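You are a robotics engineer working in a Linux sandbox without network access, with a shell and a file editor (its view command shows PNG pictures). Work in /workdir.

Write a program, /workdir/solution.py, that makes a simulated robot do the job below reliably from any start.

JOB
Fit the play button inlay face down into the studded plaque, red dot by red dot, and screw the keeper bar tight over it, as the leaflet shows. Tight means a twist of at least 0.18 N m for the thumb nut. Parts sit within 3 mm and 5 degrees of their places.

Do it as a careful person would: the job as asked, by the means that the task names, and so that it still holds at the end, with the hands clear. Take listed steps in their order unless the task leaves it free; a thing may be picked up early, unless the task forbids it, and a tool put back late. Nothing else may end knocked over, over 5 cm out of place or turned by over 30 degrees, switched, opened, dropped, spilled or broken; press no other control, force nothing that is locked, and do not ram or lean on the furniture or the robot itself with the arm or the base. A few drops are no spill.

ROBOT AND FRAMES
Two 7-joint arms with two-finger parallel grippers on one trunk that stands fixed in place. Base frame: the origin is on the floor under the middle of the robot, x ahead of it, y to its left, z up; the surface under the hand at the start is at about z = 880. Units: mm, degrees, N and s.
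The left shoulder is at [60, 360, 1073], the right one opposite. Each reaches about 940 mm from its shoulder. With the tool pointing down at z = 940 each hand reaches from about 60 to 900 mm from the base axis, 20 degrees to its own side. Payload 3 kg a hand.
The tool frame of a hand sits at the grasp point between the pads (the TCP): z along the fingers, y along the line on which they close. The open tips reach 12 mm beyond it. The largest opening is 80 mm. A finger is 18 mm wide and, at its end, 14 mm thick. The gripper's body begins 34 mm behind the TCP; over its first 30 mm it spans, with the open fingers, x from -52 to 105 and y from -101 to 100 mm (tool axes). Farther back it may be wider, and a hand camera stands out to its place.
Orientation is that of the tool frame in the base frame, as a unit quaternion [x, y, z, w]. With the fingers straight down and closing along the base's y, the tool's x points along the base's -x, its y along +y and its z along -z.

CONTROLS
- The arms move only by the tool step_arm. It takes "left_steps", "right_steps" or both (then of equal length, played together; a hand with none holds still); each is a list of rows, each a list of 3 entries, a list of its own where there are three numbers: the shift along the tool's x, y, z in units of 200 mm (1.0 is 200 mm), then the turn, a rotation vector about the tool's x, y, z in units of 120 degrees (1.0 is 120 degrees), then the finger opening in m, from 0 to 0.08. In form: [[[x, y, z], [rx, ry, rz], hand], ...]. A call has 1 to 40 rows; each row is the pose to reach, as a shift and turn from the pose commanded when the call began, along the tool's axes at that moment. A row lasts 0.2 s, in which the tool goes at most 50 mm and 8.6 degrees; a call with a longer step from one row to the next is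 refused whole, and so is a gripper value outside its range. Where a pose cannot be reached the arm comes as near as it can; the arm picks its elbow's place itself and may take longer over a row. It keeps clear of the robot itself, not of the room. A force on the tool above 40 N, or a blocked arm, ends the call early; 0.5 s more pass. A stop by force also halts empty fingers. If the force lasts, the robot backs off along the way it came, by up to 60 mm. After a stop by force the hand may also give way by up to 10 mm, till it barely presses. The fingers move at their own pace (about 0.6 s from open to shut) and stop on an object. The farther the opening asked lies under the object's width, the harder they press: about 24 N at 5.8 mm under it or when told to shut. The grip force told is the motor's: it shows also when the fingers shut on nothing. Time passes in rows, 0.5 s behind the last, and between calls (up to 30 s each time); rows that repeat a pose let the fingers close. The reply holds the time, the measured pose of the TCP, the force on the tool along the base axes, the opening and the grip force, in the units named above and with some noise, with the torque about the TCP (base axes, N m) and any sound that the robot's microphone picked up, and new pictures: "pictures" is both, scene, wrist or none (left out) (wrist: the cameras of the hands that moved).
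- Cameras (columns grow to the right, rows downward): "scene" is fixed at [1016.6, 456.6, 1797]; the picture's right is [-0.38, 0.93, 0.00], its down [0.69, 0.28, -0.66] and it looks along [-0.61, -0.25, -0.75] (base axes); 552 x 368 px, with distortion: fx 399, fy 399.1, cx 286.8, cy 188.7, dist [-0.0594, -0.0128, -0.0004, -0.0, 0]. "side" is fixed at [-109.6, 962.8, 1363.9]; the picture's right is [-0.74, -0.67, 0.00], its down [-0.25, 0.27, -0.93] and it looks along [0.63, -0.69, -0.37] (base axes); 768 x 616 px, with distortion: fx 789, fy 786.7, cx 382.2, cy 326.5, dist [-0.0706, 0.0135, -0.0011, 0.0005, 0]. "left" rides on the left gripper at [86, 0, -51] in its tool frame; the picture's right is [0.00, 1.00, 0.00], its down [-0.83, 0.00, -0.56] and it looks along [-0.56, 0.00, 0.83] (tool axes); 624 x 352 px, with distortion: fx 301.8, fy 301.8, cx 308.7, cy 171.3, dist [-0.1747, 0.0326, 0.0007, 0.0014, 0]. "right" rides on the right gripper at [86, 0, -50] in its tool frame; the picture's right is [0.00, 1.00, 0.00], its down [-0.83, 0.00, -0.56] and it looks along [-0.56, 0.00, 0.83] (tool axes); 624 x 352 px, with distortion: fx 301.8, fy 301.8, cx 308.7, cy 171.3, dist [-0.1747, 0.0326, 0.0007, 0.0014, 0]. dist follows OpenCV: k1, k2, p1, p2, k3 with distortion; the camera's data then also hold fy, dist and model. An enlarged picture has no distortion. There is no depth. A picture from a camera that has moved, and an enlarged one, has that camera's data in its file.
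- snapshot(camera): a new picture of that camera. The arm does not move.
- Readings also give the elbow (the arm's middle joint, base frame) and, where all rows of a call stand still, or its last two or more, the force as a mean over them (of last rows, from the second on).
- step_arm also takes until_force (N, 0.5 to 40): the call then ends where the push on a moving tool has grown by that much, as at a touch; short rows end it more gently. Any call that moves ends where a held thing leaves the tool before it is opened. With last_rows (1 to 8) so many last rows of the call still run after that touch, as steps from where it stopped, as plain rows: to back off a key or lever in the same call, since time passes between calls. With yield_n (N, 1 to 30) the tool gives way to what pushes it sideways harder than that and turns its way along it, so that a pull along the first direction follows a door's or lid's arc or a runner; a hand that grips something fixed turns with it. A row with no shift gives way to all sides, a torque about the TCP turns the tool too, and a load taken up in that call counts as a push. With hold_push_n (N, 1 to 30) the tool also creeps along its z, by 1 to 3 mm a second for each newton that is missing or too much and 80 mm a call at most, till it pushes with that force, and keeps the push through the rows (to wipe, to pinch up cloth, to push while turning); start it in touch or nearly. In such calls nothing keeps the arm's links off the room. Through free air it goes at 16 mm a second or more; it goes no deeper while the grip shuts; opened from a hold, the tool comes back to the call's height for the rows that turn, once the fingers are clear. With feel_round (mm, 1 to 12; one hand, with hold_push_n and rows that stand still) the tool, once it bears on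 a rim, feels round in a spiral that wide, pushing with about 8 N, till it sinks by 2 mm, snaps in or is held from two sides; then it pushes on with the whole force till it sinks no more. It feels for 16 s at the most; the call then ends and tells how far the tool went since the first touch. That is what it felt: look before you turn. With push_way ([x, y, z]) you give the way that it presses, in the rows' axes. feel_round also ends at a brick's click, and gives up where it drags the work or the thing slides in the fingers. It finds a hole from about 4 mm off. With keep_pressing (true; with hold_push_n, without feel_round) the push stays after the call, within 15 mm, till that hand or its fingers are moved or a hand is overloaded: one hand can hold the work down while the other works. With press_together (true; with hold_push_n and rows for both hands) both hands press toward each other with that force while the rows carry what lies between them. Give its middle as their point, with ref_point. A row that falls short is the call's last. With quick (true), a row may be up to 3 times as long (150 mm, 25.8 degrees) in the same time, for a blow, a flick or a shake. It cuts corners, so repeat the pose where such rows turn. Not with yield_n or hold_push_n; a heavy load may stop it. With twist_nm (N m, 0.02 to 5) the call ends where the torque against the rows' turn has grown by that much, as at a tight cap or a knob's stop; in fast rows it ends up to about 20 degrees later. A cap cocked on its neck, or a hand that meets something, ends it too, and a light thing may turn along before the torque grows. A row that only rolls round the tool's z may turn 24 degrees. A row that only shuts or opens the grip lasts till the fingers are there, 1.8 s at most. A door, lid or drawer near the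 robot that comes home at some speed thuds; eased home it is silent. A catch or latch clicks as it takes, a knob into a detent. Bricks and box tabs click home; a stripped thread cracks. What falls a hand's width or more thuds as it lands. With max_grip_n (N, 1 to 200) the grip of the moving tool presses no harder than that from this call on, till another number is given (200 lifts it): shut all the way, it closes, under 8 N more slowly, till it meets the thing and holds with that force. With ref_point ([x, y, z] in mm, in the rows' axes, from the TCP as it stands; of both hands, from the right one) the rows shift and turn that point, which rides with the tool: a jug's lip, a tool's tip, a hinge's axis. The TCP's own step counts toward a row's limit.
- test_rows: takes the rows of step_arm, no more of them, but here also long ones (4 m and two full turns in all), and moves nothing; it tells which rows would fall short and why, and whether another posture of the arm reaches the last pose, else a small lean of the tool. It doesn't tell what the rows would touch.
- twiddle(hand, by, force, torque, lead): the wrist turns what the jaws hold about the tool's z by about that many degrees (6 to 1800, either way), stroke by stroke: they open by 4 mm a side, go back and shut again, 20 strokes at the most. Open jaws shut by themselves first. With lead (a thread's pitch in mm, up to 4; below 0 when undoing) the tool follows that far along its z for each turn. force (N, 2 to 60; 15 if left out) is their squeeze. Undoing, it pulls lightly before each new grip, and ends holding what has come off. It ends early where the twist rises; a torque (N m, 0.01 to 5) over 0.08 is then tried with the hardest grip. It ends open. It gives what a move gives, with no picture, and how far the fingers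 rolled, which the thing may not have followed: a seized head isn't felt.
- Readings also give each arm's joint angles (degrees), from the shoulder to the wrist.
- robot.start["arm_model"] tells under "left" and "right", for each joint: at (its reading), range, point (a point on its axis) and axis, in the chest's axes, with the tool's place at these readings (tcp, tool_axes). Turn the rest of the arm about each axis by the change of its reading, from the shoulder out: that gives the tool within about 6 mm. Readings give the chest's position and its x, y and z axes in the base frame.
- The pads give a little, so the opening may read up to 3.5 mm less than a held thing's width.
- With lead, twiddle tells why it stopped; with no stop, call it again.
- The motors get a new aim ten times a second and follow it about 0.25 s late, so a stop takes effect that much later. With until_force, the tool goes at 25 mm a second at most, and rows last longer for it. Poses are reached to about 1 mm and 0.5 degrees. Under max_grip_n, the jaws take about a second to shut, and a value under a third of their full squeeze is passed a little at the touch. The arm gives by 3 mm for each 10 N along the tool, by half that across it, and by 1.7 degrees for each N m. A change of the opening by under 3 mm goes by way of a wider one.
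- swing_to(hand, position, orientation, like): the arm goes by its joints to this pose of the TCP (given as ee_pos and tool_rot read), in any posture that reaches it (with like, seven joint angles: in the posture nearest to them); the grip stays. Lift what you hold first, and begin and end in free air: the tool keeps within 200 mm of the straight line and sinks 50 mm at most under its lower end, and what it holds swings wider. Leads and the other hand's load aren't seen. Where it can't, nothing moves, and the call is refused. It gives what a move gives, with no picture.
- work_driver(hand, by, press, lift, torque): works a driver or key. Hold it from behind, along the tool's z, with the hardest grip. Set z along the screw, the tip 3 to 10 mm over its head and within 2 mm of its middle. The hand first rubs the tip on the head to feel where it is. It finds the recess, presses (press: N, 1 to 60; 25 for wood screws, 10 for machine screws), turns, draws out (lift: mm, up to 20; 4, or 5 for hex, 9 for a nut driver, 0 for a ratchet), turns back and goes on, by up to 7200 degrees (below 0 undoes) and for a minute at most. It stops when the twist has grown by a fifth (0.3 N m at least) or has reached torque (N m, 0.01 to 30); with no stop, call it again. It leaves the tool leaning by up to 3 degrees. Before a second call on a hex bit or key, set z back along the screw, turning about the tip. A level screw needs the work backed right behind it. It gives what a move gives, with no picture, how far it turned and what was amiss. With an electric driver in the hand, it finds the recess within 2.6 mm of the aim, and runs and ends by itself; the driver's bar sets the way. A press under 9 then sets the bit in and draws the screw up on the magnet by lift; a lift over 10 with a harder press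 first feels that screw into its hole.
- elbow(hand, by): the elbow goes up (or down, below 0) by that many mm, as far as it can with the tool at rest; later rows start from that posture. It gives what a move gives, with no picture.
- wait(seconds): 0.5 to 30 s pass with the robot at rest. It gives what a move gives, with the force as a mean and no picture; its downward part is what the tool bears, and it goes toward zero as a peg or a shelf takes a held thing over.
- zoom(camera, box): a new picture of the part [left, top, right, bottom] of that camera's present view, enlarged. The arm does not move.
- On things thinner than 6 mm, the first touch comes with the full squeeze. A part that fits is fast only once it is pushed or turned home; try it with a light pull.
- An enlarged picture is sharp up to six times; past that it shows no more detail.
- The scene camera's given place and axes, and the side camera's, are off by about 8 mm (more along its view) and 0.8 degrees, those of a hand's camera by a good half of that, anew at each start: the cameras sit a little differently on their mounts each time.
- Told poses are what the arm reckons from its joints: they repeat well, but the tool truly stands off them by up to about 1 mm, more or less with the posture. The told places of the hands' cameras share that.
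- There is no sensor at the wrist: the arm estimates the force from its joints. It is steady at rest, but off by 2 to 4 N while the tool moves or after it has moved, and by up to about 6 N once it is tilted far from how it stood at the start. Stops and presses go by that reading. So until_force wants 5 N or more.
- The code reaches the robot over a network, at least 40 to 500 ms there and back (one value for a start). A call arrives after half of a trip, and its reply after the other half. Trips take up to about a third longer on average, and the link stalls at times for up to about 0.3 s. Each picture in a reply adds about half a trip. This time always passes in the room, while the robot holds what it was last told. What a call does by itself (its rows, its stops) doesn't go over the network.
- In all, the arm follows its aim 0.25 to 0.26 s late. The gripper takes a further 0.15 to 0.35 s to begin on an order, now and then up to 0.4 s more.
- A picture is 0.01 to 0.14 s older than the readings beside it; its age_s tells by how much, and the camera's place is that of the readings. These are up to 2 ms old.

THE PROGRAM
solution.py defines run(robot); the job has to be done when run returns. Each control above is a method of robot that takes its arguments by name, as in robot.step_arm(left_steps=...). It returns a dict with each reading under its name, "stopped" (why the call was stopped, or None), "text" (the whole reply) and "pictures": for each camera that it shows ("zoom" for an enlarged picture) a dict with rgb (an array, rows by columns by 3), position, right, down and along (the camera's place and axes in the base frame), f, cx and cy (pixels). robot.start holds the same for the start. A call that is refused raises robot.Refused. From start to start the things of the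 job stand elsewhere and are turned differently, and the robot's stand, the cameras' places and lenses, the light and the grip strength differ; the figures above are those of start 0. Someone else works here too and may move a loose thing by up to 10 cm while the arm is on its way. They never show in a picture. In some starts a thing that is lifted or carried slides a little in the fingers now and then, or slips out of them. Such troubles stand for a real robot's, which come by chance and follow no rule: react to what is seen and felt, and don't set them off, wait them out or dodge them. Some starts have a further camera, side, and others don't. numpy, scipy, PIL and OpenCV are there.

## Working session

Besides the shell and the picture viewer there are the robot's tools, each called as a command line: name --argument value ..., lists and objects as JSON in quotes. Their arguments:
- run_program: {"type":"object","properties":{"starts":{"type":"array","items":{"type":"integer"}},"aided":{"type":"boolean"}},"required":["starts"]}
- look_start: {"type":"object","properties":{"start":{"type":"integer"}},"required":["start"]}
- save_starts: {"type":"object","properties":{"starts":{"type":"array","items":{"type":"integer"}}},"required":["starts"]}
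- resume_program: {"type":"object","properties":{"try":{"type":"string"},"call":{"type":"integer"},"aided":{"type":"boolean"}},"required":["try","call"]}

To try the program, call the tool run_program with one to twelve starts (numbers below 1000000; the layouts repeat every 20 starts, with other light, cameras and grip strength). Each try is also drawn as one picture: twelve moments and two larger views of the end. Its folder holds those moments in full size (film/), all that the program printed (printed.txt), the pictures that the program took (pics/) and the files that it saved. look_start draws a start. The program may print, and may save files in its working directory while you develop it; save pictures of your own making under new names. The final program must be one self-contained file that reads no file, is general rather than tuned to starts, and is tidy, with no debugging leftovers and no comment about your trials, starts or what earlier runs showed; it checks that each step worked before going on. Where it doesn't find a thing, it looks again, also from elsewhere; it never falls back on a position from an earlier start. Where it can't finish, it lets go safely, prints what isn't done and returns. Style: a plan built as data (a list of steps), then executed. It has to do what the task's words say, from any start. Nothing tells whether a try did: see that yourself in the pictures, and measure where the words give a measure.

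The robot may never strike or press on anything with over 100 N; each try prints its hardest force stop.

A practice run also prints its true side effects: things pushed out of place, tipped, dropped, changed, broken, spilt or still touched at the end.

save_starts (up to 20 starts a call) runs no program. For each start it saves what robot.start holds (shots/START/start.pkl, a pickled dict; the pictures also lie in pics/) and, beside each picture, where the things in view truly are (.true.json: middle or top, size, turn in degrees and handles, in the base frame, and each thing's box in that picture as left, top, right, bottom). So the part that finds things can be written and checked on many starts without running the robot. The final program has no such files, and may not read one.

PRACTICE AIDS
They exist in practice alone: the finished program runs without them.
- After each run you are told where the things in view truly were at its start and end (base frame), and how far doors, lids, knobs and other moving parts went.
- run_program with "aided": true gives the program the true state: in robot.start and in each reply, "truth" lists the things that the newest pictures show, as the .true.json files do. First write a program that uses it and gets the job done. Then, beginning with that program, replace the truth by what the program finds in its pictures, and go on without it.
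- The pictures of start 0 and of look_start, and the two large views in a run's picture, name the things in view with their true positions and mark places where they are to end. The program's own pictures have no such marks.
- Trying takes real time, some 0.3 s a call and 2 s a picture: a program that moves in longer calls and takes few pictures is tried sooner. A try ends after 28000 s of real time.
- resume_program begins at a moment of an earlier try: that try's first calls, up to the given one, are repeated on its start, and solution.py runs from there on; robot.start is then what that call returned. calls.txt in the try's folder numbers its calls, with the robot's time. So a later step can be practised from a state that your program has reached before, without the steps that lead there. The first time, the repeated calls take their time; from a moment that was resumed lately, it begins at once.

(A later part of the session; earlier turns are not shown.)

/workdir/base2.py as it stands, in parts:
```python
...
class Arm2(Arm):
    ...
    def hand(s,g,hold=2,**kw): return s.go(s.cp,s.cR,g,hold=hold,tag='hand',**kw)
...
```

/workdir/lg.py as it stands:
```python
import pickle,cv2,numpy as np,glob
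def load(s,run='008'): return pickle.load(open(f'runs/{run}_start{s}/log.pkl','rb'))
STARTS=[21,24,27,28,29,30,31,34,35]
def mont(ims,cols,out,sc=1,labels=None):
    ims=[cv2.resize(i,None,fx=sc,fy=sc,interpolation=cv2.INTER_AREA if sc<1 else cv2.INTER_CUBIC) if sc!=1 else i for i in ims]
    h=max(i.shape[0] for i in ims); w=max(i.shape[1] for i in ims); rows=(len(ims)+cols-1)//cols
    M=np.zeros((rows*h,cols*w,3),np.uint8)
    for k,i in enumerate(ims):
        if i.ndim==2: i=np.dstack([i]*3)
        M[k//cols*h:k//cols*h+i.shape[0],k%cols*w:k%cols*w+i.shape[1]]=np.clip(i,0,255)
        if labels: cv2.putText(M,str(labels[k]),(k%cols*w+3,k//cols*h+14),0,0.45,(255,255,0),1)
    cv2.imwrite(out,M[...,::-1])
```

View /workdir/v/a.png

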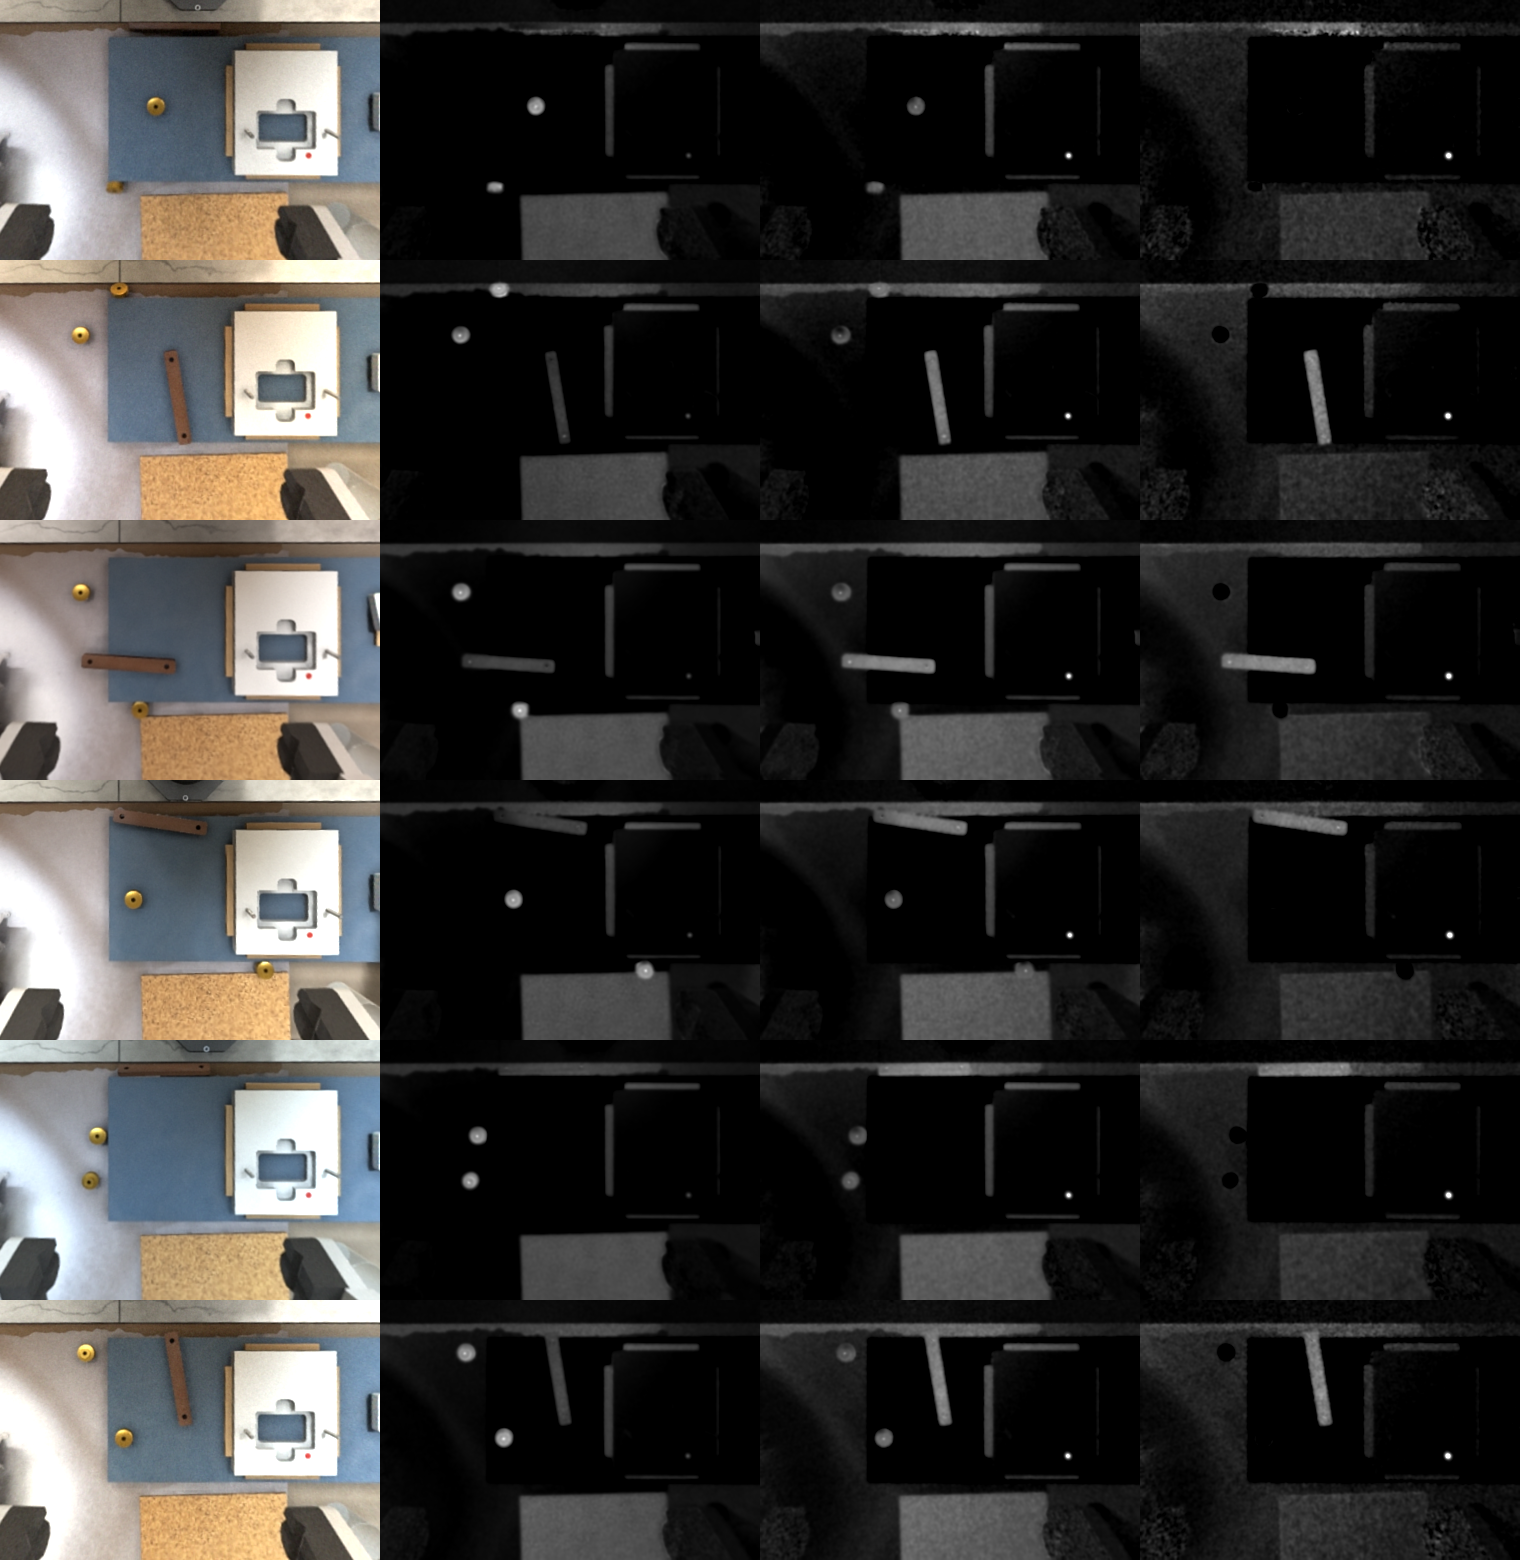

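```bash
cd /workdir; grep -n -E "roll|TRUE thumb|sync" runs/008_start5/dbg.txt | tail -16 | cut -c1-420; echo; cat runs/008_start11/dbg.txt | cut -c1-260 | tail -14; ls runs/008_start5; tail -5 runs/008_start5/printed.txt
```

```text
86:   TRUE thumb nut [([531.0, -37.0, 932.0], 109.0, 0, [926.0, 939.0]), ([568.0, -239.0, 901.0], -34.0, 0, [895.0, 908.0])]
87:roll r t 138.5 [529.9 -37.3 940.7] e [-0.1 -0.3  0. ] [ 0.1 -0.1  0.6] F [-0.4, -1.8, -0.2] Tz -0.06 op 34.3 0.1 j [   5   15   30  122  -11   45 -149] []
89:roll r t 143.3 [530.2 -37.4 940. ] e [ 0.2 -0.4  0.1] [ 0.   0.  -0.1] F [0.9, -0.7, -0.4] Tz 0.02 op 24.4 24.9 j [ 33  13   1 122   0  45 105] []
90:   TRUE thumb nut [([531.0, -37.0, 931.0], -143.0, 0, [925.0, 938.0]), ([568.0, -239.0, 901.0], -34.0, 0, [895.0, 908.0])]
91:roll r t 147.8 [529.6 -36.5 939.8] e [-0.4  0.5 -0.1] [ 0.  -0.1  0.2] F [-0.3, 0.4, -0.2] Tz -0.19 op 34.3 0.0 j [   4   16   32  122  -12   45 -148] []
93:roll r t 152.6 [529.7 -37.6 939.3] e [-0.3 -0.6  0.1] [ 0.  -0.2 -0.1] F [0.2, -1.8, -0.7] Tz 0.04 op 24.4 24.9 j [ 32  13   2 122  -1  44 105] []
94:   TRUE thumb nut [([530.0, -37.0, 931.0], -35.0, 0, [924.0, 937.0]), ([568.0, -239.0, 901.0], -34.0, 0, [895.0, 908.0])]
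95:roll r t 156.8 [529.5 -36.2 939.5] e [-0.5  0.8  0.3] [ 0.  -0.1  0.6] F [-0.3, 0.4, -1.3] Tz -0.18 op 34.3 0.0 j [   5   16   30  122  -11   45 -148] []
97:roll r t 160.6 [529.5 -37.2 939.1] e [-0.5 -0.2  0.6] [-3.000e-01 -1.000e-01  1.463e+02] F [-0.8, 0.2, 0.5] Tz 0.0 op 24.4 25.0 j [ 18  14  17 122  -6  45 -38] ['stopped in row 6 (right hand): the torque grew by the amount asked; the commanded pose is now the measured one']
98:   TRUE thumb nut [([530.0, -37.0, 931.0], -139.0, 0, [924.0, 937.0]), ([568.0, -239.0, 901.0], -34.0, 0, [895.0, 908.0])]
99:sync r t 163.1 [529.4 -37.2 939.1] e [-0.6 -0.2  0.6] [-0.1  0.1  0. ] F [-0.3, -0.3, 0.6] Tz -0.1 op 24.4 25.5 j [ 18  14  17 122  -6  45 -38] []
101:sync r t 166.9 [529.4 -37.2 939.1] e [0. 0. 0.] [0. 0. 0.] F [-0.6, -0.9, 0.7] Tz -0.21 op 34.3 0.0 j [ 18  14  17 122  -6  45 -38] []
102:sync r t 188.1 [528.5 -38.1 938.5] e [-0.9 -0.9 -0.6] [-0.  -0.2  0.2] F [-0.4, -1.4, 0.4] Tz -0.04 op 38.5 0.0 j [ 17  14  18 122  -6  44 -38] ['fingers rolled: 180.0', 'strokes: 3']
103:   TRUE thumb nut [([529.0, -37.0, 931.0], -141.0, 0, [924.0, 937.0]), ([568.0, -239.0, 901.0], -34.0, 0, [895.0, 908.0])]
104:sync r t 216.8 [528.3 -37.8 938.3] e [-0.2  0.3 -0.2] [ -0.1  -0.1 -51.1] F [-0.9, -0.5, 0.2] Tz -0.1 op 37.9 0.1 j [ 22  14  13 122  -5  44  13] ['fingers rolled: 206.0', 'strokes: 4', 'stopped: it turns too hard, or the strokes slip, at about 0.42 N m']
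105:   TRUE thumb nut [([529.0, -37.0, 931.0], -144.0, 0, [924.0, 937.0]), ([568.0, -239.0, 901.0], -34.0, 0, [895.0, 908.0])]

go r t 6.0 [ 403.6 -205.4  973.9] e [-0.3  0.6  0.1] [-0.2  0.   0.1] F [-0.2, 0.5, -0.3] Tz 0.06 op 80.0 0.0 j [ 22 -27   3 166 -10  29 -57] []
go r t 9.6 [ 404.  -205.4  904. ] e [0.1 0.6 0.2] [-0.2  0.  -0. ] F [-0.7, -0.9, -0.1] Tz 0.12 op 80.0 0.0 j [ 16 -13   7 168 -18  13 -50] []
   TRUE keeper bar [([384.0, -206.0, 891.0], -89.0, 51, [880.0, 901.0])]
go r t 12.6 [ 415.6 -206.2  904.2] e [-10.3  -0.2   0.4] [-0.2  0.  -0. ] F [-0.9, 0.5, -0.7] Tz 0.06 op 80.0 0.1 j [ 16 -12   7 166 -18  14 -51] ["stopped in row 10 (right hand): the force on the tool changed by as much as was asked; the commanded pose now li
   TRUE keeper bar [([386.0, -206.0, 890.0], -90.0, 90, [880.0, 900.0])]
go r t 13.9 [ 412.4 -206.   904.3] e [0.8 0.2 0.1] [0. 0. 0.] F [0.2, 0.9, 0.1] Tz 0.03 op 80.0 0.1 j [ 16 -12   7 166 -18  14 -50] []
go r t 15.0 [ 411.3 -205.8  944.4] e [-0.3  0.4  0.2] [ 0.2 -0.1  0. ] F [-1.0, 0.3, -1.9] Tz -0.09 op 80.0 0.0 j [ 20 -20   4 166 -12  22 -55] []
   TRUE keeper bar [([386.0, -206.0, 890.0], -90.0, 90, [880.0, 900.0])]
go r t 16.6 [ 390.8 -205.6  921.4] e [ 0.3  0.4 -0.6] [ 0.4 -0.2  0.2] F [-0.2, -0.1, -1.5] Tz 0.08 op 29.6 0.1 j [ 27 -16  -2 162  -1  34 -65] []
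go r t 19.3 [ 391.3 -205.4  906.9] e [0.8 0.6 2.9] [ 0.3 -0.3  0.2] F [-0.8, 0.2, 0.4] Tz 0.02 op 29.6 0.1 j [ 27 -13  -2 162  -1  31 -65] ["stopped in row 10 (right hand): the force on the tool changed by as much as was asked; the commanded pose now lies on t
go r t 20.4 [ 391.2 -205.4  907.4] e [-0.1  0.  -0.2] [ 0.4 -0.2  0.2] F [-0.7, 0.1, -0.5] Tz -0.03 op 29.6 0.1 j [ 27 -14  -2 162  -1  31 -65] []
hand r t 22.1 [ 390.3 -205.3  907.8] e [-1.   0.1  0.2] [-0.2 -0.3  0.2] F [-3.6, 0.5, 0.6] Tz 0.05 op 8.1 25.2 j [ 27 -14  -2 162  -1  31 -64] []
go r t 23.2 [ 391.3 -205.1  937.6] e [0.  0.3 0. ] [-0.1 -0.4  0.2] F [-0.2, -0.4, -1.8] Tz -0.06 op 8.1 25.2 j [ 27 -19  -2 161  -1  37 -64] []
   TRUE keeper bar [([391.0, -205.0, 920.0], -90.0, 88, [910.0, 931.0])]
calls.txt
dbg.txt
film
film.png
pics
printed.txt
solution.py
```

```bash
cd /workdir; grep -n -A14 "START==14" runs/007_start14/solution.py | cut -c1-260; grep -h "stopped in row" runs/008_start5/calls.txt runs/007_start*/dbg.txt | grep -o "stopped in row.*" | sed 's/row [0-9]*//' | sort | uniq -c | cut -c1-300; python -c "
import pickle
S=pickle.load(open('shots/0/start.pkl','rb')); print(S.keys()); print(S['arm_model']['left']['point'][0], S['arm_model']['left']['range'])"
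```

```text
24:    if START==14:
25-        L.go([500,330,1280],down(0))
26-        n=[n for n in T['thumb nut'] if n['tilt']][0]; c=np.array(n['centre']); Q=down(90)
27-        g=np.array([c[0],c[1],894.]); R.go(g+[0,0,60],Q,0.04); R.go(g,Q,step=5,until_force=6); R.hand(0.0); R.go(R.cp+[0,0,200]); zoom_at(R,R.p,20)
28-        m=np.array([500,0,1200.])
29-        QR=Rot.from_matrix(np.array([[0,0,1],[1,0,0],[0,1,0]]).T); QL=Rot.from_matrix(np.array([[-1,0,0],[0,0,-1],[0,-1,0]]).T)
30-        print(QR.apply(np.eye(3)),QL.apply(np.eye(3)))
31-        R.go(m+[0,-200,0],Rot.from_euler('x',45,degrees=True)*down(0)); R.go(m+[0,-200,0],Rot.from_euler('x',90,degrees=True)*down(0)); R.go(m+[0,-6,0])
32-        QL=Rot.from_euler('x',-90,degrees=True)*down(-90)
33-        L.go(m+[0,200,0],QL,0.05); L.go(m+[0,70,0]); see(robot,'left','thumb nut'); L.go(m+[0,4,0],step=5,until_force=6); robot.snapshot(camera='side'); see(robot,'left','thumb nut')
34-        L.hand(0.0); R.hand(0.05); R.go(R.cp+[0,-100,0]); zoom_at(L,L.p,20); L.go([500,150,1150],down(0)); see(robot,'left','thumb nut')
35-    if START==5:
36-        def fine(A,p,Q):
37-            A.go(p,Q); A.go(p,Q,hold=2)
38-        c=np.array(T['play button inlay'][0]['centre']); Q=down(-90)
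      1 stopped in  (left hand): the force on the tool changed by as much as was asked; the commanded pose now lies on the row's line, as far along as t"]
      1 stopped in  (right hand): the force on the tool changed by as much as was asked; the commanded pose now lies on the row's line, as far along as "]
      5 stopped in  (right hand): the force on the tool changed by as much as was asked; the commanded pose now lies on the row's line, as far along as t"]
dict_keys(['stopped', 'text', 't', 'left_ee_pos', 'left_tool_rot', 'left_ft_force', 'left_torque', 'left_opening', 'left_gripper_force', 'left_joint angles', 'left_elbow', 'right_ee_pos', 'right_tool_rot', 'right_ft_force', 'right_torque', 'right_opening', 'right_gripper_force', 'right_joint angles', 'right_elbow', 'chest position', 'chest axes', 'pictures', 'arm_model'])
[60.0, 360.0, 0.0] [[-164.0, 164.0], [-99.0, 99.0], [-164.0, 164.0], [6.0, 174.0], [-164.0, 164.0], [-33.0, 179.0], [-209.0, 119.0]]
```

```bash
cd /workdir; cat > core.py <<'E'
"""Fit the play button inlay into the studded plaque and screw the keeper bar tight over it.

Every thing is found with the hand cameras: a colour-and-outline search gives its rough place, and
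a model of its edges, fitted to close pictures, gives its pose. Poses are 4 x 4 matrices in mm.
The plaque's frame lies on its top face in the middle of the pocket, with y along the studs.
The job itself is the list PLAN at the end of the file.
"""
from dataclasses import dataclass
from itertools import product

import cv2
import numpy as np
from numpy.linalg import inv, norm
from scipy.spatial.transform import Rotation

X, Y, Z = np.eye(3)


class Retry(Exception):
    """An attempt went wrong in a way that a new look and a new attempt may mend."""


class Stuck(Exception):
    """A step cannot be finished."""


# ---------------------------------------------------------------------------------------- geometry

def turn(axis, degrees=1.0):
    return cv2.Rodrigues(np.radians(degrees) * np.asarray(axis, float))[0]


def rotvec(R):
    return Rotation.from_matrix(R).as_rotvec(degrees=True)


def pose(at=(0, 0, 0), R=np.eye(3)):
    T = np.eye(4)
    T[:3, :3], T[:3, 3] = R, at
    return T


def place(T):
    return T[:3, 3]


def carry(T, points):
    return np.asarray(points, float) @ T[:3, :3].T + place(T)


def shifted(T, by):
    return pose(place(T) + by, T[:3, :3])


def at_height(T, z):
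    return shifted(T, (z - T[2, 3]) * Z)


def unit(v):
    return v / np.maximum(norm(v, axis=-1, keepdims=True), 1e-9)


def heading(v):
    return np.degrees(np.arctan2(v[1], v[0]))


def wrap(degrees):
    return (degrees + 180) % 360 - 180


def tilt(T):
    return np.degrees(np.arccos(np.clip(T[2, 2], -1, 1)))


def down(yaw, pitch=0.0):
    """The fingers point down. At yaw 0 they close along y; a pitch raises the camera."""
    return turn(Z, yaw) @ turn(Y, 180 + pitch)


def corners(T, half):
    return carry(T, np.array(list(product((-1, 1), repeat=3))) * half)


def patch(half_x, half_y, at=(0, 0, 0), step=2.0):
    xs, ys = (np.linspace(-h, h, int(2 * h / step) + 1) for h in (half_x, half_y))
    return np.array([(x, y, 0) for x in xs for y in ys]) + at


def rim(half_x, half_y, radius, at=(0, 0, 0), face=1, wall=True, step=3.0):
    """Edge points along a rounded rectangle. Each has a place, an outward normal and the normals
    of the two faces that meet there; it shows where one of those faces does."""
    points, normals = [], []
    for quarter in range(4):
        a, b = (half_x, half_y) if quarter % 2 == 0 else (half_y, half_x)
        n, m = round(2 * (b - radius) / step), round(radius * np.pi / 2 / step)
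        along = np.r_[(2 * np.arange(n) + 1) / max(n, 1) - 1, np.ones(m)] * (b - radius)
        angle = np.r_[np.zeros(n), (np.arange(m) + 0.5) / max(m, 1) * np.pi / 2]
        out = np.c_[np.cos(angle), np.sin(angle), 0 * angle]
        core = np.c_[np.full(n + m, a - radius), along, 0 * angle]
        R = turn(Z, 90 * quarter)
        points.append((core + radius * out) @ R.T + at)
        normals.append(out @ R.T)
    points, normals = np.vstack(points), np.vstack(normals)
    flat = np.tile(face * Z, (len(points), 1))
    return np.stack([points, normals, flat, normals if wall else flat], axis=1)


def ring(radius, at=(0, 0, 0), face=1, wall=False, n=16):
    return rim(radius, radius, radius, at, face, wall, 2 * np.pi * radius / n)


def beyond(edges, axis, limit):
    return edges[np.abs(edges[:, 0, axis]) > limit]


# ------------------------------------------------------------------------------ the kit's drawings

@dataclass(eq=False)
class Kind:
    """A part. Its frame lies in its middle, with z up; the fingers close along its y."""
    name: str
    half: tuple             # half its size
    edges: np.ndarray       # for fitting
    outline: np.ndarray     # for the rough search, as is `paint`: (colour, points, weight)
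    paint: list
    yaws: range             # the turns that the rough search tries
    leans: list             # the ways it may lie
    spins: range = (0,)     # the turns about z in which it looks the same
    shifts: tuple = (0,)    # where along its x it may be gripped
    clearance: float = 0    # of the finger tips over its foot
    flat: float = 15        # up to this tilt it counts as lying flat


PLAQUE_OUTSIDE = np.vstack([
    rim(89, 73, 2, (-25, 0, 0), step=5),
    beyond(rim(45, 14, 8, wall=False), 0, 30),
    ring(4.4, (36, 32, 0), n=24)])
PLAQUE_POCKET = beyond(rim(27.8, 42.8, 4.5, wall=False), 1, 16)
PLAQUE = Kind(
    "plaque", (70, 80, 5),
    edges=np.vstack([PLAQUE_OUTSIDE, PLAQUE_POCKET, rim(21, 36, 6, (0, 0, -10), wall=False)]),
    outline=np.vstack([PLAQUE_OUTSIDE, PLAQUE_POCKET]),
    paint=[("red", patch(2, 2, (36, 32, 0)), 0.3)],
    yaws=range(-45, 46, 3), leans=[])

INLAY = Kind(
    "inlay", (42, 27, 6),
    edges=np.vstack([rim(42, 27, 4, 6 * Z), rim(42, 27, 4, -5.5 * Z, -1, step=6),
                     ring(4.4, (32, -19.1, 6), n=24)]),
    outline=rim(42, 27, 4),
    paint=[("red", patch(2, 2, (32, -19, 0)), 0.5)],
    yaws=range(0, 360, 5), leans=[pose(-6 * Z), pose(-6 * Z, turn(Y, 8)), pose(-6 * Z, turn(Y, -8))],
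    clearance=3, flat=30)

BAR = Kind(
    "keeper bar", (70, 10, 4.5),
    edges=np.vstack([rim(70, 9.9, 4, 4.5 * face * Z, face, step=4) for face in (1, -1)]
                    + [ring(3.7, (x, 0, 4.5 * face), face) for x in (-57, 57) for face in (1, -1)]),
    outline=rim(70, 10, 4, step=6),
    paint=[("brown", patch(68, 6), 1.2), ("brown", rim(76, 18, 0)[:, 0], -0.3),
           ("brown", np.vstack([patch(14, 6, (x, 0, 0)) for x in (-88, 88)]), -0.7)],
    yaws=range(0, 180, 3),
    leans=[pose(y * Y, turn(X, roll)) for roll in range(-60, 91, 30) for y in (-4, 0, 4)],
    spins=(0, 180), shifts=(0, -12, 12, -24, 24), clearance=2, flat=30)

NUT = Kind(
    "thumb nut", (12.8, 12.8, 6.5),
    edges=np.vstack([ring(12.8, 6.5 * Z, 1, True, 40), ring(12.8, -2.5 * Z, -1, True, 40),
                     ring(3.3, 6.5 * Z, n=20), ring(3.3, -6.5 * Z, -1, n=20), ring(7.5, -6.5 * Z, -1, n=24)]),
    outline=rim(12, 12, 12)[:0],
    paint=[("brass", patch(8, 8), 1.5), ("brass", ring(20)[:, 0], -0.8)],
    yaws=range(1),
    leans=[pose(R=turn(Z, way) @ turn(Y, lean)) @ pose(-2 * Z) for lean in (0, 25, 50, 75, 105, 130, 155, 180)
           for way in (range(0, 360, 45) if lean % 180 else (0,))],
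    spins=range(0, 360, 10), clearance=4, flat=12)
NUT_UPSIDE_DOWN = pose(4 * Z, turn(X, 180))


@dataclass(eq=False)
class Seat:
    """Where a part belongs, in the plaque's frame."""
    kind: Kind
    pose: np.ndarray
    entry: float            # how high over its rest the part meets the pocket or the stud
    play: float             # how far the fingers may open to let go
    thread: float = 0       # how high over the seat it rests until it is screwed down


POCKET = Seat(INLAY, pose(-4 * Z, turn(Z, 90)), entry=10, play=5)
STUDS = Seat(BAR, pose(6.5 * Z, turn(Z, 90)), entry=25, play=12)
RIGHT_STUD, LEFT_STUD = (Seat(NUT, pose((0, y, 17.5)), entry=10, play=9, thread=6) for y in (-57, 57))
PITCH = 1.0                 # of the thread
TWIST = 0.25                # N m, with a margin over the 0.18 that count as tight

BOARD = (pose((-25, 0, -26.5)), (110, 260, 7.5))
FIXTURES = [BOARD,
            (pose((-25, 0, -9.5)), (89, 73, 9.5)),                                   # plaque
            (pose((-25, 0, -14)), (99, 83, 5)),                                      # its fences
            *[(pose((0, y, 13.5)), (8, 8, 13.5)) for y in (-57, 57)],                # studs
            *[(pose((-25, 175 + y, -15.5)), (30, 4, 3.5)) for y in (-28, 28)]]       # the inlay's rails
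RESTS = {INLAY: [(-25, 175, -12), (-25, -170, -19)],                                 # to set a part down
         BAR: [(-80, 0, 0), (-60, -170, -19), (10, -170, -19)],
         NUT: [(-80, 0, 0), (-80, -40, 0), (-80, 40, 0), (-25, -170, -19)]}
LOOKOUTS = [(-25, -130), (-25, 130), (70, -80), (-25, -300), (70, 80), (-70, -30)]
CARRY = 58                  # the TCP's height over the plaque at which a held part clears the studs


# ------------------------------------------------------------------------------------------ vision

class View:
    """A picture from a hand camera. `mount` corrects that camera's told pose in all of its views."""

    def __init__(self, picture, mount):
        self.rgb = np.asarray(picture["rgb"], np.float32)
        self.told = pose(picture["position"], np.array([picture[k] for k in ("right", "down", "along")]).T)
        self.mount = mount
        self.focal = np.array([picture["f"], picture.get("fy", picture["f"])])
        self.middle = np.array([picture["cx"], picture["cy"]]) - 0.5
        self.size = np.array(self.rgb.shape[1::-1])
        self.bend = picture.get("dist", (0, 0))[:2]
        self.blockers = []
        self.tensors = {}

    @property
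    def camera(self):
        return self.told @ self.mount

    def project(self, points):
        camera = self.camera
        local = (points - place(camera)) @ camera[:3, :3]
        xy = local[..., :2] / np.maximum(local[..., 2:], 1)
        r2 = np.minimum((xy ** 2).sum(-1, keepdims=True), 2.5)
        return xy * (1 + self.bend[0] * r2 + self.bend[1] * r2 ** 2) * self.focal + self.middle

    def shows(self, points):
        """Which points are in the picture, and not behind one of the boxes in `blockers`."""
        pixels = self.project(points)
        shown = ((pixels > 3) & (pixels < self.size - 4)).all(-1)
        for box, half in self.blockers:
            back = inv(box)
            eye = carry(back, place(self.camera))
            ray = carry(back, points) - eye + 1e-9
            a, b = (-eye - half) / ray, (half - eye) / ray
            enter, leave = np.minimum(a, b).max(-1), np.maximum(a, b).min(-1)
            shown &= (enter > leave) | (enter > 0.995) | (leave < 0)
        return shown

    def tensor(self, blur):
        blur = 2 ** (round(2 * np.log2(np.clip(blur, 1, 8))) / 2)
        if blur not in self.tensors:
            self.tensors[blur] = edge_tensor(self.rgb, blur)
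        return self.tensors[blur]


FAINT = 0.02                # an edge of this contrast counts half
CELL = 2.0                  # mm to a cell in the rough search


def sample(image, pixels):
    pixels = pixels.astype(np.float32)
    return cv2.remap(image, pixels[..., 0], pixels[..., 1], cv2.INTER_LINEAR, borderMode=cv2.BORDER_REPLICATE)


def edge_tensor(rgb, blur):
    """For each pixel: the squared colour contrast, and that times the cosine and sine of twice its direction."""
    smooth = cv2.GaussianBlur(rgb, (0, 0), blur)
    grey = smooth.mean(2, keepdims=True)
    level = cv2.GaussianBlur(grey, (0, 0), 4 * blur)[..., None] + 15
    gy, gx = (g * blur / level for g in np.gradient(grey + 2.5 * (smooth - grey), axis=(0, 1)))
    return np.dstack([p.mean(2) for p in (gx * gx + gy * gy, gx * gx - gy * gy, 2 * gx * gy)]).astype(np.float32)


def scan(view, kind, middle, span, count=1):
    """Search the level plane round `middle` for a part. Gives (score, pose) of the best places."""
    size = max(np.abs(points).max() for points in [kind.outline[:, 0]] + [p for _, p, _ in kind.paint] if len(points))
    border = int(1.3 * size / CELL) + 2
    xs, ys = (CELL * np.arange(-n - border, n + border + 1) for n in np.int_(np.array(span) / CELL))
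    grid = np.stack(np.meshgrid(xs, ys, [0], indexing="ij"), -1)[:, :, 0] + middle
    density = view.focal[0] / norm(middle - place(view.camera))
    rgb = sample(cv2.GaussianBlur(view.rgb, (0, 0), 0.4 * CELL * density), view.project(grid))
    logs = np.log(rgb + 5)
    red, yellow = logs[..., 0] - logs[..., 1], logs[..., :2].mean(2) - logs[..., 2]
    tensor = edge_tensor(rgb, 1)
    layers = {"brass": np.clip((yellow - red) / 0.8, 0, 1),
              "brown": np.clip((red - 0.35 * yellow) / 0.3, 0, 1),
              "red": np.clip((red - 0.3) / 0.5, 0, 1),
              "cos": tensor[..., 1] / (tensor[..., 0] + 0.03 ** 2),
              "sin": tensor[..., 2] / (tensor[..., 0] + 0.03 ** 2)}
    shown = view.shows(grid)
    scores = []
    for yaw in kind.yaws:
        R = turn(Z, yaw)
        nx, ny, _ = R @ kind.outline[:, 1].T
        terms = [("cos", kind.outline[:, 0], ny ** 2 - nx ** 2), ("sin", kind.outline[:, 0], 2 * nx * ny)]
        kernels = {}
        for layer, points, weight in (terms if len(nx) else []) + kind.paint:
            kernel = kernels.setdefault(layer, np.zeros((2 * border + 1,) * 2, np.float32))
            cells = np.round((points @ R.T)[:, :2] / CELL).astype(int) + border
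            np.add.at(kernel, tuple(cells.T), weight / len(points))
        scores.append(sum(cv2.filter2D(np.float32(layers[layer] * shown), -1, kernel, borderType=cv2.BORDER_CONSTANT)
                          for layer, kernel in kernels.items()))
    inner = (slice(border, -border),) * 2
    best, which, grid = np.max(scores, 0)[inner], np.argmax(scores, 0)[inner], grid[inner]
    found = []
    for _ in range(count):
        cell = np.unravel_index(best.argmax(), best.shape)
        found.append((best[cell], pose(grid[cell], turn(Z, kind.yaws[which[cell]]))))
        best[norm(grid - grid[cell], axis=-1) < 1.5 * kind.half[0]] = -1
    return found


def read_edges(view, edges, T, reach):
    """Seek a model's edges within `reach` mm of where the pose T puts them. Gives for each point
    its place, the way across it, how far off the edge is seen, how clear it is, and how well it agrees."""
    points = carry(T, edges[:, 0])
    out, face, wall = (edges[:, k] @ T[:3, :3].T for k in (1, 2, 3))
    ray = unit(points - place(view.camera))
    shown = (np.minimum((face * ray).sum(1), (wall * ray).sum(1)) < -0.12) & view.shows(points)
    if shown.sum() < 8:
        return np.zeros((0, 3)), np.zeros((0, 3)), np.zeros(0), np.zeros(0), np.zeros(0)
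    points, along = points[shown], np.cross(face, out)[shown]
    pixels, way = view.project(points), unit(np.cross(along, ray[shown]))
    normal = unit(view.project(points + 0.1 * along) - pixels)[:, ::-1] * (1, -1)
    scale = ((view.project(points + way) - pixels) * normal).sum(1)
    density = np.median(np.abs(scale))
    offsets = np.linspace(-1, 1, 21) * max(reach, 2 / density)
    tensor = sample(view.tensor(density * max(reach / 10, 0.2)),
                    pixels[:, None] + (scale[:, None] * offsets)[..., None] * normal[:, None])
    nx, ny = normal.T[..., None]
    across = np.maximum(tensor[..., 1] * (nx ** 2 - ny ** 2) + tensor[..., 2] * 2 * nx * ny, 0)
    clear = (across / (tensor[..., 0] + FAINT ** 2))[:, 1:-1]
    before, here, after = np.sqrt([across[:, :-2], across[:, 1:-1], across[:, 2:]])
    merit = ((here >= before) & (here > after)) * clear * here ** 0.3 * np.exp(-(offsets[1:-1] / offsets[-1]) ** 2)
    peak = np.arange(len(points)), merit.argmax(1)
    a, b, c = before[peak], here[peak], after[peak]
    between = np.clip(0.5 * (a - c) / np.minimum(a - 2 * b + c, -1e-9), -1, 1)
    miss = offsets[peak[1] + 1] + between * (offsets[1] - offsets[0])
    weight = clear[peak] * (merit[peak] > 0)
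    return points, way, miss, weight, weight * np.exp(-0.5 * (miss / max(0.35, 1 / density, reach / 5)) ** 2)


@dataclass
class Fit:
    pose: np.ndarray
    score: float            # to choose between fits
    quality: float          # the share of the edges that is seen where it should be, in the worst view


def refine(views, edges, T, reaches, prior, slack, mount_slack=None):
    """Move the pose T till the edges lie on those in the views. `slack` says how far it may stray from
    `prior`, along and about the prior's axes. With `mount_slack`, the camera's mount is fitted too."""
    axes, mount = prior[:3, :3], views[0].mount
    free = 6 if mount_slack is None else 12
    stiff = np.array([*slack, *(mount_slack or ())], float) ** -2
    for reach in reaches:
        rows, misses, weights = [], [], []
        for view in views:
            points, way, miss, weight, _ = read_edges(view, edges, T, reach)
            rows.append(np.hstack([
                sign * np.hstack([way @ about, np.radians(np.cross(points - pivot, way)) @ about])
                for sign, pivot, about in ((1, place(T), axes), (-1, place(view.camera), view.camera[:3, :3]))]))
            misses.append(miss)
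            weights.append(weight)
        J, miss, weight = np.vstack(rows)[:, :free], np.concatenate(misses), np.concatenate(weights)
        strayed = np.concatenate([np.r_[place(D), rotvec(D[:3, :3])] for D in (inv(prior) @ T, mount)])[:free]
        step = np.zeros(free)
        for width in (reach / 2, reach / 4, reach / 6):
            w = weight / (1 + ((miss - J @ step) / width) ** 2) / (0.4 + reach / 2) ** 2
            step = np.linalg.solve(J.T @ (J * w[:, None]) + np.diag(stiff), J.T @ (w * miss) - stiff * strayed)
        T = pose(place(T) + axes @ step[:3], turn(axes @ step[3:6]) @ T[:3, :3])
        if mount_slack:
            mount[:] = mount @ pose(step[6:9], turn(step[9:]))
    agreement = [read_edges(view, edges, T, reaches[-1])[4] for view in views]
    return Fit(T, sum((a - 0.3).sum() for a in agreement), min(a.mean() if len(a) else 0 for a in agreement))


def fit_part(views, kind, guesses, slack):
    """The best fit from any of the guesses, or from a random step away from the best so far."""
    def polish(T, prior):
        return refine(views, kind.edges, T, (3, 2, 1.5, 1, 1), prior, slack), prior

    def best_of(results):
        return max(results, key=lambda result: result[0].score)

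    rough = sorted(((refine(views, kind.edges, T, (5, 4, 2.5), T, slack), T) for T in guesses),
                   key=lambda result: -result[0].score)
    best, prior = best_of([polish(fit.pose, T) for fit, T in rough[:6]])
    random = np.random.default_rng(0)
    for _ in range(16):
        step = random.normal(0, np.minimum(slack, np.r_[2.5, 2.5, 2.5, 200 / np.array(kind.half)[[1, 0, 0]]] * 0.7))
        best, prior = best_of([(best, prior), polish(best.pose @ pose(step[:3], turn(step[3:])), prior)])
    return best


def crossing(views, points):
    """Where the lines of sight through these points come nearest to each other."""
    eyes = [place(view.camera) for view in views]
    across = [np.eye(3) - np.outer(ray, ray) for ray in unit(np.array(points) - eyes)]
    return np.linalg.solve(sum(across), sum(A @ eye for A, eye in zip(across, eyes)))


# ---------------------------------------------------------------------------------------- the arms

TIP = 12                    # the finger tips beyond the TCP
HAND_BODY = np.vstack([patch(32, 100, -34 * Z, 16), patch(14, 14, (91, 0, -34), 14)])


def finger_points(opening):
    return np.array([(x, side * (opening / 2 + out), z) for x in (-9, 0, 9) for side in (-1, 1)
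                     for out, z in ((0, TIP), (7, TIP), (14, TIP), (19, -6), (26, -20))])


class Arm:
    """One arm. Rows count from the commanded pose, so that is kept in `aim`; `tool` is the measured one."""

    def __init__(self, robot, side):
        self.robot, self.side = robot, side
        self.sign = 1 if side == "right" else -1
        self.shoulder = np.add(robot.start["chest position"], robot.start["arm_model"][side]["point"][0])
        self.read(robot.start)
        self.aim, self.grip = self.tool, 80
        self.mount = np.eye(4)
        self.lens = View(robot.start["pictures"][side], self.mount)
        self.lens_in_tool = inv(self.tool) @ self.lens.told
        self.plaque = None      # the plaque's pose as this arm measures it
        self.load = None        # the kind of part that it holds,
        self.held = None        # that part's pose in the tool's frame,
        self.width = None       # and the opening on it

    def read(self, reply):
        R = Rotation.from_quat(reply[self.side + "_tool_rot"]).as_matrix()
        self.tool = pose(reply[self.side + "_ee_pos"], R)
        self.opening = reply[self.side + "_opening"]

    def easy_yaw(self, point):
        """The yaw at which the last joint stands in the middle of its range."""
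        return heading(point - self.shoulder) + 45 * self.sign

    def split(self, T):
        """A tool pose as its lean from straight down and a yaw near the easy one."""
        axis = np.cross(-Z, T[:3, 2])
        lean = unit(axis) * np.degrees(np.arctan2(norm(axis), -T[2, 2]))
        easy = self.easy_yaw(place(T))
        return lean, easy + wrap(heading(-(turn(lean).T @ T[:3, 0])) - easy)

    def strain(self, T):
        """How far a tool pose lies beyond the arm's reach (mm) and the last joint's range (degrees)."""
        wrist = carry(T, -207 * Z) - self.shoulder
        along = wrist @ T[:3, 2]
        stretch = np.hypot(along, np.sqrt(wrist @ wrist - along ** 2) - 88)
        return max(stretch - 700, 0) + max(abs(self.split(T)[1] - self.easy_yaw(place(T))) - 145, 0)

    def send(self, steps, goal, **options):
        """Play steps (shift, turn) that end at `goal`. True if the call was stopped."""
        rows = [[list(shift / 200), list(rotation / 120), self.grip / 1000] for shift, rotation in steps]
        reply = self.robot.step_arm(**{self.side + "_steps": rows}, **options)
        self.read(reply)
        lag = inv(goal) @ self.tool
        arrived = norm(place(lag)) < 2 and norm(rotvec(lag[:3, :3])) < 2
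        self.aim = goal if arrived and not reply["stopped"] else self.tool
        if self.load and self.opening < self.width - 5:
            name, self.load = self.load.name, None
            raise Retry(f"the {name} left the fingers")
        return bool(reply["stopped"])

    def follow(self, waypoints, step, **options):
        """Go through the waypoints in rows of `step` mm. True if something stopped the arm."""
        path, start = [], self.aim
        for end in waypoints:
            (lean0, yaw0), (lean1, yaw1) = self.split(start), self.split(end)
            angle = norm(lean1 - lean0) + abs(yaw1 - yaw0)
            n = int(np.ceil(max(norm(place(end) - place(start)) / step, angle / 8) - 0.01))
            path += [pose(place(start) + k / n * (place(end) - place(start)),
                          turn(lean0 + k / n * (lean1 - lean0)) @ down(yaw0 + k / n * (yaw1 - yaw0)))
                     for k in range(1, n + 1)]
            start = end
        path.append(start)
        for first in range(0, len(path), 21):
            part = path[first:first + 21]
            steps = [(place(D), rotvec(D[:3, :3])) for D in inv(self.aim) @ np.array(part)]
            if self.send(steps, part[-1], **options):
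                return True
        return False

    def move(self, *waypoints, step=None):
        if self.follow(waypoints, step or (30 if self.load else 45)):
            raise Retry(f"the {self.side} arm was stopped on its way")

    def settle(self, T, step=10):
        """Move to a pose, and make up for what the arm misses it by."""
        self.move(T, step=step)
        for _ in range(2):
            error = place(T) - place(self.tool)
            if norm(error[:2]) < 0.35:
                break
            self.move(shifted(self.aim, error))
        if norm(place(T) - place(self.tool)) > 2:
            raise Retry(f"the {self.side} arm falls short")

    def feel(self, by, step, force=8):
        """Shift the tool until it meets something. True if it did."""
        return self.follow([shifted(self.aim, by)], step, until_force=force)

    def fingers(self, opening):
        self.grip = opening
        if opening:
            self.load = None
        self.send([(0 * Z, 0 * Z)], self.aim)

    def take(self, kind, width):
        self.fingers(0)
        if not -4 < self.opening - width < 2.5:
            raise Retry(f"the fingers closed to {self.opening:.0f} mm on the {kind.name}")
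        self.load, self.width = kind, self.opening

    def roll(self, degrees, advance=0.0, rate=23.5, **options):
        """Turn about the tool's z, `rate` degrees a row. True if the call was stopped."""
        n = int(np.ceil(abs(degrees) / rate))
        steps = [(advance * k / n * Z, degrees * k / n * Z) for k in range(1, n + 1)]
        return self.send(steps, self.aim @ pose(advance * Z, turn(Z, degrees)), **options)

    def picture(self, points=None):
        """A new view: of these points, enlarged, or else all that the camera sees."""
        if points is None:
            picture = self.robot.snapshot(camera=self.side)["pictures"][self.side]
        else:
            self.lens.told = self.tool @ self.lens_in_tool
            pixels = self.lens.project(points)
            low = np.clip(pixels.min(0), 0, self.lens.size - 40)
            high = np.clip(pixels.max(0), low + 40, self.lens.size)
            picture = self.robot.zoom(camera=self.side, box=[int(v) for v in (*low, *high)])["pictures"]["zoom"]
        view = View(picture, self.mount)
        view.blockers = [(self.tool @ pose((0, side * (self.opening / 2 + out), z)), (9.5, out - 0.5, 13))
                         for side in (-1, 1) for out, z in ((8, -1), (14, -25))]
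        return view


# ----------------------------------------------------------------------------------------- the job

SEEN = 0.5                  # a fit of this quality is trusted
FREE = (8, 8, 8, 25, 25, 15)
NUDGED = (4, 4, 0.7, 1, 1, 4)
STROKE = 260                # degrees that the wrist turns a nut in one grip


class Job:
    def __init__(self, robot):
        self.arms = {side: Arm(robot, side) for side in ("left", "right")}
        self.arm = None         # the arm that is over the bench; the other one is parked
        self.rough_plaque = None
        self.loose = []         # (kind, pose) of the parts that were last seen lying about
        self.seated = {}        # seat: the pose of its part in the plaque's frame

    # ---- getting about

    @property
    def plaque(self):
        return self.rough_plaque if self.arm.plaque is None else self.arm.plaque

    def travel(self, goal):
        """Rise clear of the work and go to `goal`; high up, go sideways only at the top."""
        arm = self.arm
        safe = 0 if self.plaque is None else self.plaque[2, 3] + CARRY
        start, end = (at_height(T, max(T[2, 3], safe)) for T in (arm.aim, goal))
        way = place(end) - place(start)
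        corner = start
        if abs(way[2]) > 120:
            corner = shifted(start, way * ((1, 0, 1) if way[2] > 0 else (0, 1, 0)))
        arm.move(start, corner, end)

    def park(self):
        self.travel(pose((480, -400 * self.arm.sign, 1250), down(0)))

    def use(self, arm):
        if self.arm is not arm:
            if self.arm:
                self.park()
            self.arm = arm

    def other(self, arm):
        return self.arms["left" if arm.side == "right" else "right"]

    def clash(self, points, skip=None):
        """A cost for points that come down on, or close beside, the fixtures and the parts."""
        boxes = [(self.plaque @ T, half) for T, half in FIXTURES]
        boxes += [(self.plaque @ T, seat.kind.half) for seat, T in self.seated.items()]
        boxes += [(T, kind.half) for kind, T in self.loose if skip is None or norm(place(T) - place(skip)) > 18]
        cost = 0.0
        for T, half in boxes:
            low = points[points[:, 2] < T[2, 3] + half[2] + 0.5]
            if len(low):
                gaps = np.abs(carry(inv(T), low))[:, :2] - half[:2]
                cost += np.interp(gaps.max(1).min(), (-15, 0, 2, 10), (100, 30, 6, 0))
        return cost

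    def overhang(self, tool):
        """A cost for the hand standing out past the board's back and sides, where other things stand."""
        x, y, _ = carry(inv(self.plaque @ BOARD[0]) @ tool, HAND_BODY).T
        return max(np.maximum(x - BOARD[1][0], np.abs(y) - BOARD[1][1]).max(), 0) / 20

    def vantage(self, arm, point, distance, pitch, yaws):
        """The tool pose, out of those at the given yaws, from which the camera best looks at a point."""
        camera = arm.lens_in_tool
        sight = place(camera) + distance * turn(Y, 12) @ camera[:3, 2]
        tools = [pose(point - down(yaw, pitch) @ sight, down(yaw, pitch)) for yaw in yaws]
        if len(tools) == 1:
            return tools[0]
        now = arm.split(arm.aim)[1]
        return min(tools, key=lambda T: arm.strain(T) + self.overhang(T) + abs(arm.split(T)[1] - now) / 100)

    # ---- looking

    def look(self, T=None, half=None, through=None):
        """A view of a box. All known parts hide what is behind them, except the one given in `through`."""
        arm = self.arm
        view = arm.picture(None if T is None else corners(T, half))
        view.blockers += [(self.plaque @ at, np.add(seat.kind.half, (1.5, 1.5, 0.3)))
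                          for seat, at in self.seated.items() if seat is not through]
        if arm.load and through is not arm:
            view.blockers.append((arm.tool @ arm.held, np.add(arm.load.half, 2)))
        return view

    def find_plaque(self):
        for arm in self.arms.values():
            self.use(arm)
        for x, y in ((600, -60), (520, -200), (680, 60), (520, 120)):
            self.travel(self.vantage(self.arm, np.array([x, y, 880]), 480, 15, [0]))
            score, found = scan(self.look(), PLAQUE, np.array([x, y, 914]), (200, 280))[0]
            if score > 0.5:
                self.rough_plaque = found
                return
        raise Stuck("the plaque is not to be seen")

    def calibrate(self, side):
        """Fit the plaque's pose and the camera's mount together, to views from three ways."""
        arm = self.arms[side]
        self.use(arm)
        rough, easy = self.rough_plaque, arm.easy_yaw(place(self.rough_plaque))
        for extra in (0, 25, -25):
            views = []
            for distance, pitch, yaw in ((250, 0, -65), (175, -18, -45), (170, 8, 45)):
                self.travel(self.vantage(arm, place(rough), distance, pitch, [easy + arm.sign * yaw + extra]))
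                views.append(self.look(rough, PLAQUE.half))
            for guess in (0 * Z, 8 * Z, -8 * Z, 5 * X, -5 * X, 5 * Y, -5 * Y):
                arm.mount[:] = pose(guess)
                start = scan(views[0], PLAQUE, place(rough), (20, 20))[0][1]
                fit = refine(views, PLAQUE.edges, start, (9, 7, 6, 4, 3, 2, 1.5, 1, 1), rough,
                             (20, 20, 0.7, 0.1, 0.1, 5), mount_slack=(3, 3, 5, 0.4, 0.4, 0.4))
                if fit.quality > 0.7:
                    arm.plaque = self.rough_plaque = fit.pose
                    return
            arm.mount[:] = np.eye(4)
        raise Stuck(f"the {side} camera gets no clear view of the plaque")

    def measure_plaque(self):
        """The plaque has play between its fences, and the arm's error changes with its posture."""
        view = self.look(self.plaque, PLAQUE.half)
        fit = refine([view], PLAQUE_OUTSIDE if self.seated else PLAQUE.edges, self.plaque, (4, 3, 2, 1.5, 1, 1),
                     self.plaque, (1.5, 1.5, 0.5, 0.02, 0.02, 1))
        if fit.quality < SEEN:
            raise Retry("the plaque is not seen where it was")
        self.arm.plaque = fit.pose

    def survey(self, kind, x, y):
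        """Note the loose parts seen from high over the board. Gives the likeliest places for one kind."""
        self.use(self.arms["right" if y < 0 else "left"])
        yaw = heading(self.plaque[:3, 0])
        self.travel(self.vantage(self.arm, carry(self.plaque, (x, y, -19)), 380, 20, [yaw]))
        view, middle = self.look(), carry(self.plaque, (25, -60, -13))
        wanted = {seat.kind for seat in (POCKET, STUDS, RIGHT_STUD, LEFT_STUD) if seat not in self.seated}
        found = {k: scan(view, k, middle, (200, 380), 3) for k in wanted}
        self.loose = [(k, T) for k in wanted for score, T in found[k][:2 if k is NUT else 1] if score > 0.7]
        return [T for score, T in found[kind] if score > 0.45]

    def inspect(self, kind, rough):
        """The pose of a part from two close views, or None if there is no such part."""
        easy = self.arm.easy_yaw(place(rough))
        distance = 165 + 0.7 * kind.half[0]
        tool = self.vantage(self.arm, place(rough), distance, 12, np.arange(easy - 135, easy + 136, 15))
        if self.arm.strain(tool) > 40:
            self.use(self.other(self.arm))
            easy = self.arm.easy_yaw(place(rough))
            tool = self.vantage(self.arm, place(rough), distance, 12, np.arange(easy - 135, easy + 136, 15))
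        views, points = [], []
        for side in (1, -1):
            self.travel(shifted(tool, side * unit(tool[:3, :3].T[:2] * (1, 1, 0)).T @ (25, 30)))
            views.append(self.look(rough, np.add(kind.half, (16, 16, 4))))
            score, rough = scan(views[-1], kind, place(rough), (30, 30))[0]
            points.append(place(rough))
            if score < 0.35:
                return None
        middle = crossing(views, points)
        if abs(middle[2] - rough[2, 3]) > 45:
            return None
        fit = fit_part(views, kind, [pose(middle, rough[:3, :3]) @ lean for lean in kind.leans], FREE)
        if kind is NUT:
            fit = max(fit, fit_part(views, kind, [fit.pose @ NUT_UPSIDE_DOWN], FREE), key=lambda f: f.score)
        return self.upright(kind, fit.pose) if fit.quality > SEEN else None

    def upright(self, kind, T):
        """The bar is the same on both faces: call the one that looks up, or off the board, its top."""
        outward = Z + 0.3 * unit(place(T) - place(self.plaque @ BOARD[0]))
        return T @ pose(R=turn(X, 180)) if kind is BAR and T[:3, 2] @ outward < 0 else T

    def find(self, kind, hint):
        found = None if hint is None else self.inspect(kind, hint)
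        tried = []
        lookouts = LOOKOUTS[1::-1] + LOOKOUTS[2:] if kind is INLAY else LOOKOUTS
        for x, y in lookouts[:1] + lookouts:
            if found is not None:
                break
            spots = [T for T in self.survey(kind, x, y) if sum(norm(place(T) - p) < 20 for p in tried) < 2]
            for spot in spots[:2]:
                found = self.inspect(kind, spot)
                tried.append(place(spot))
                if found is not None:
                    break
        if found is None:
            raise Stuck(f"the {kind.name} is not to be seen")
        return found

    def confirm(self, kind, T, tolerance):
        """The pose of a part that should still be at T."""
        fit = fit_part([self.look(T, np.add(kind.half, 8))], kind, [T], NUDGED)
        if fit.quality < SEEN or norm(place(fit.pose) - place(T)) > tolerance:
            raise Retry(f"the {kind.name} is no longer where it was")
        return fit.pose

    def measure_load(self):
        """Where the part sits in the fingers. They keep it square, but it may slide and tip between them."""
        arm, kind = self.arm, self.arm.load
        T = arm.tool @ arm.held
        view = self.look(T, np.add(kind.half, (8, 5, 6)), through=arm)
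        slack = np.abs(arm.held[:3, :3].T) @ (6, 0.5, 4), np.abs(arm.held[:3, :3].T) @ (0.7, 10, 0.7)
        for guesses in ([(0, 0, 0)], product((-8, 0, 8), (0, 5), (-25, -12, 0, 12, 25))):
            fit = fit_part([view], kind, [arm.tool @ pose(place(arm.held) + (x, 0, z), turn(Y, tip) @ arm.held[:3, :3])
                                          for x, z, tip in guesses], np.concatenate(slack))
            if fit.quality > 0.65:
                break
        if fit.quality < SEEN:
            raise Retry(f"the {kind.name} is not seen clearly in the fingers")
        arm.held = inv(arm.tool) @ fit.pose

    def measure_seat(self, seat, lift):
        """How a part lies on its seat: its offset in the plaque's frame, and its turn in degrees."""
        kind, T = seat.kind, self.plaque @ shifted(seat.pose, lift * Z)
        view = self.look(T, np.add(kind.half, (6, 6, 8)), through=seat)
        slack = (0.3, 0.3, 3, 2, 2, 1) if kind is NUT else (1, 1, 2, 2, 2, 2)
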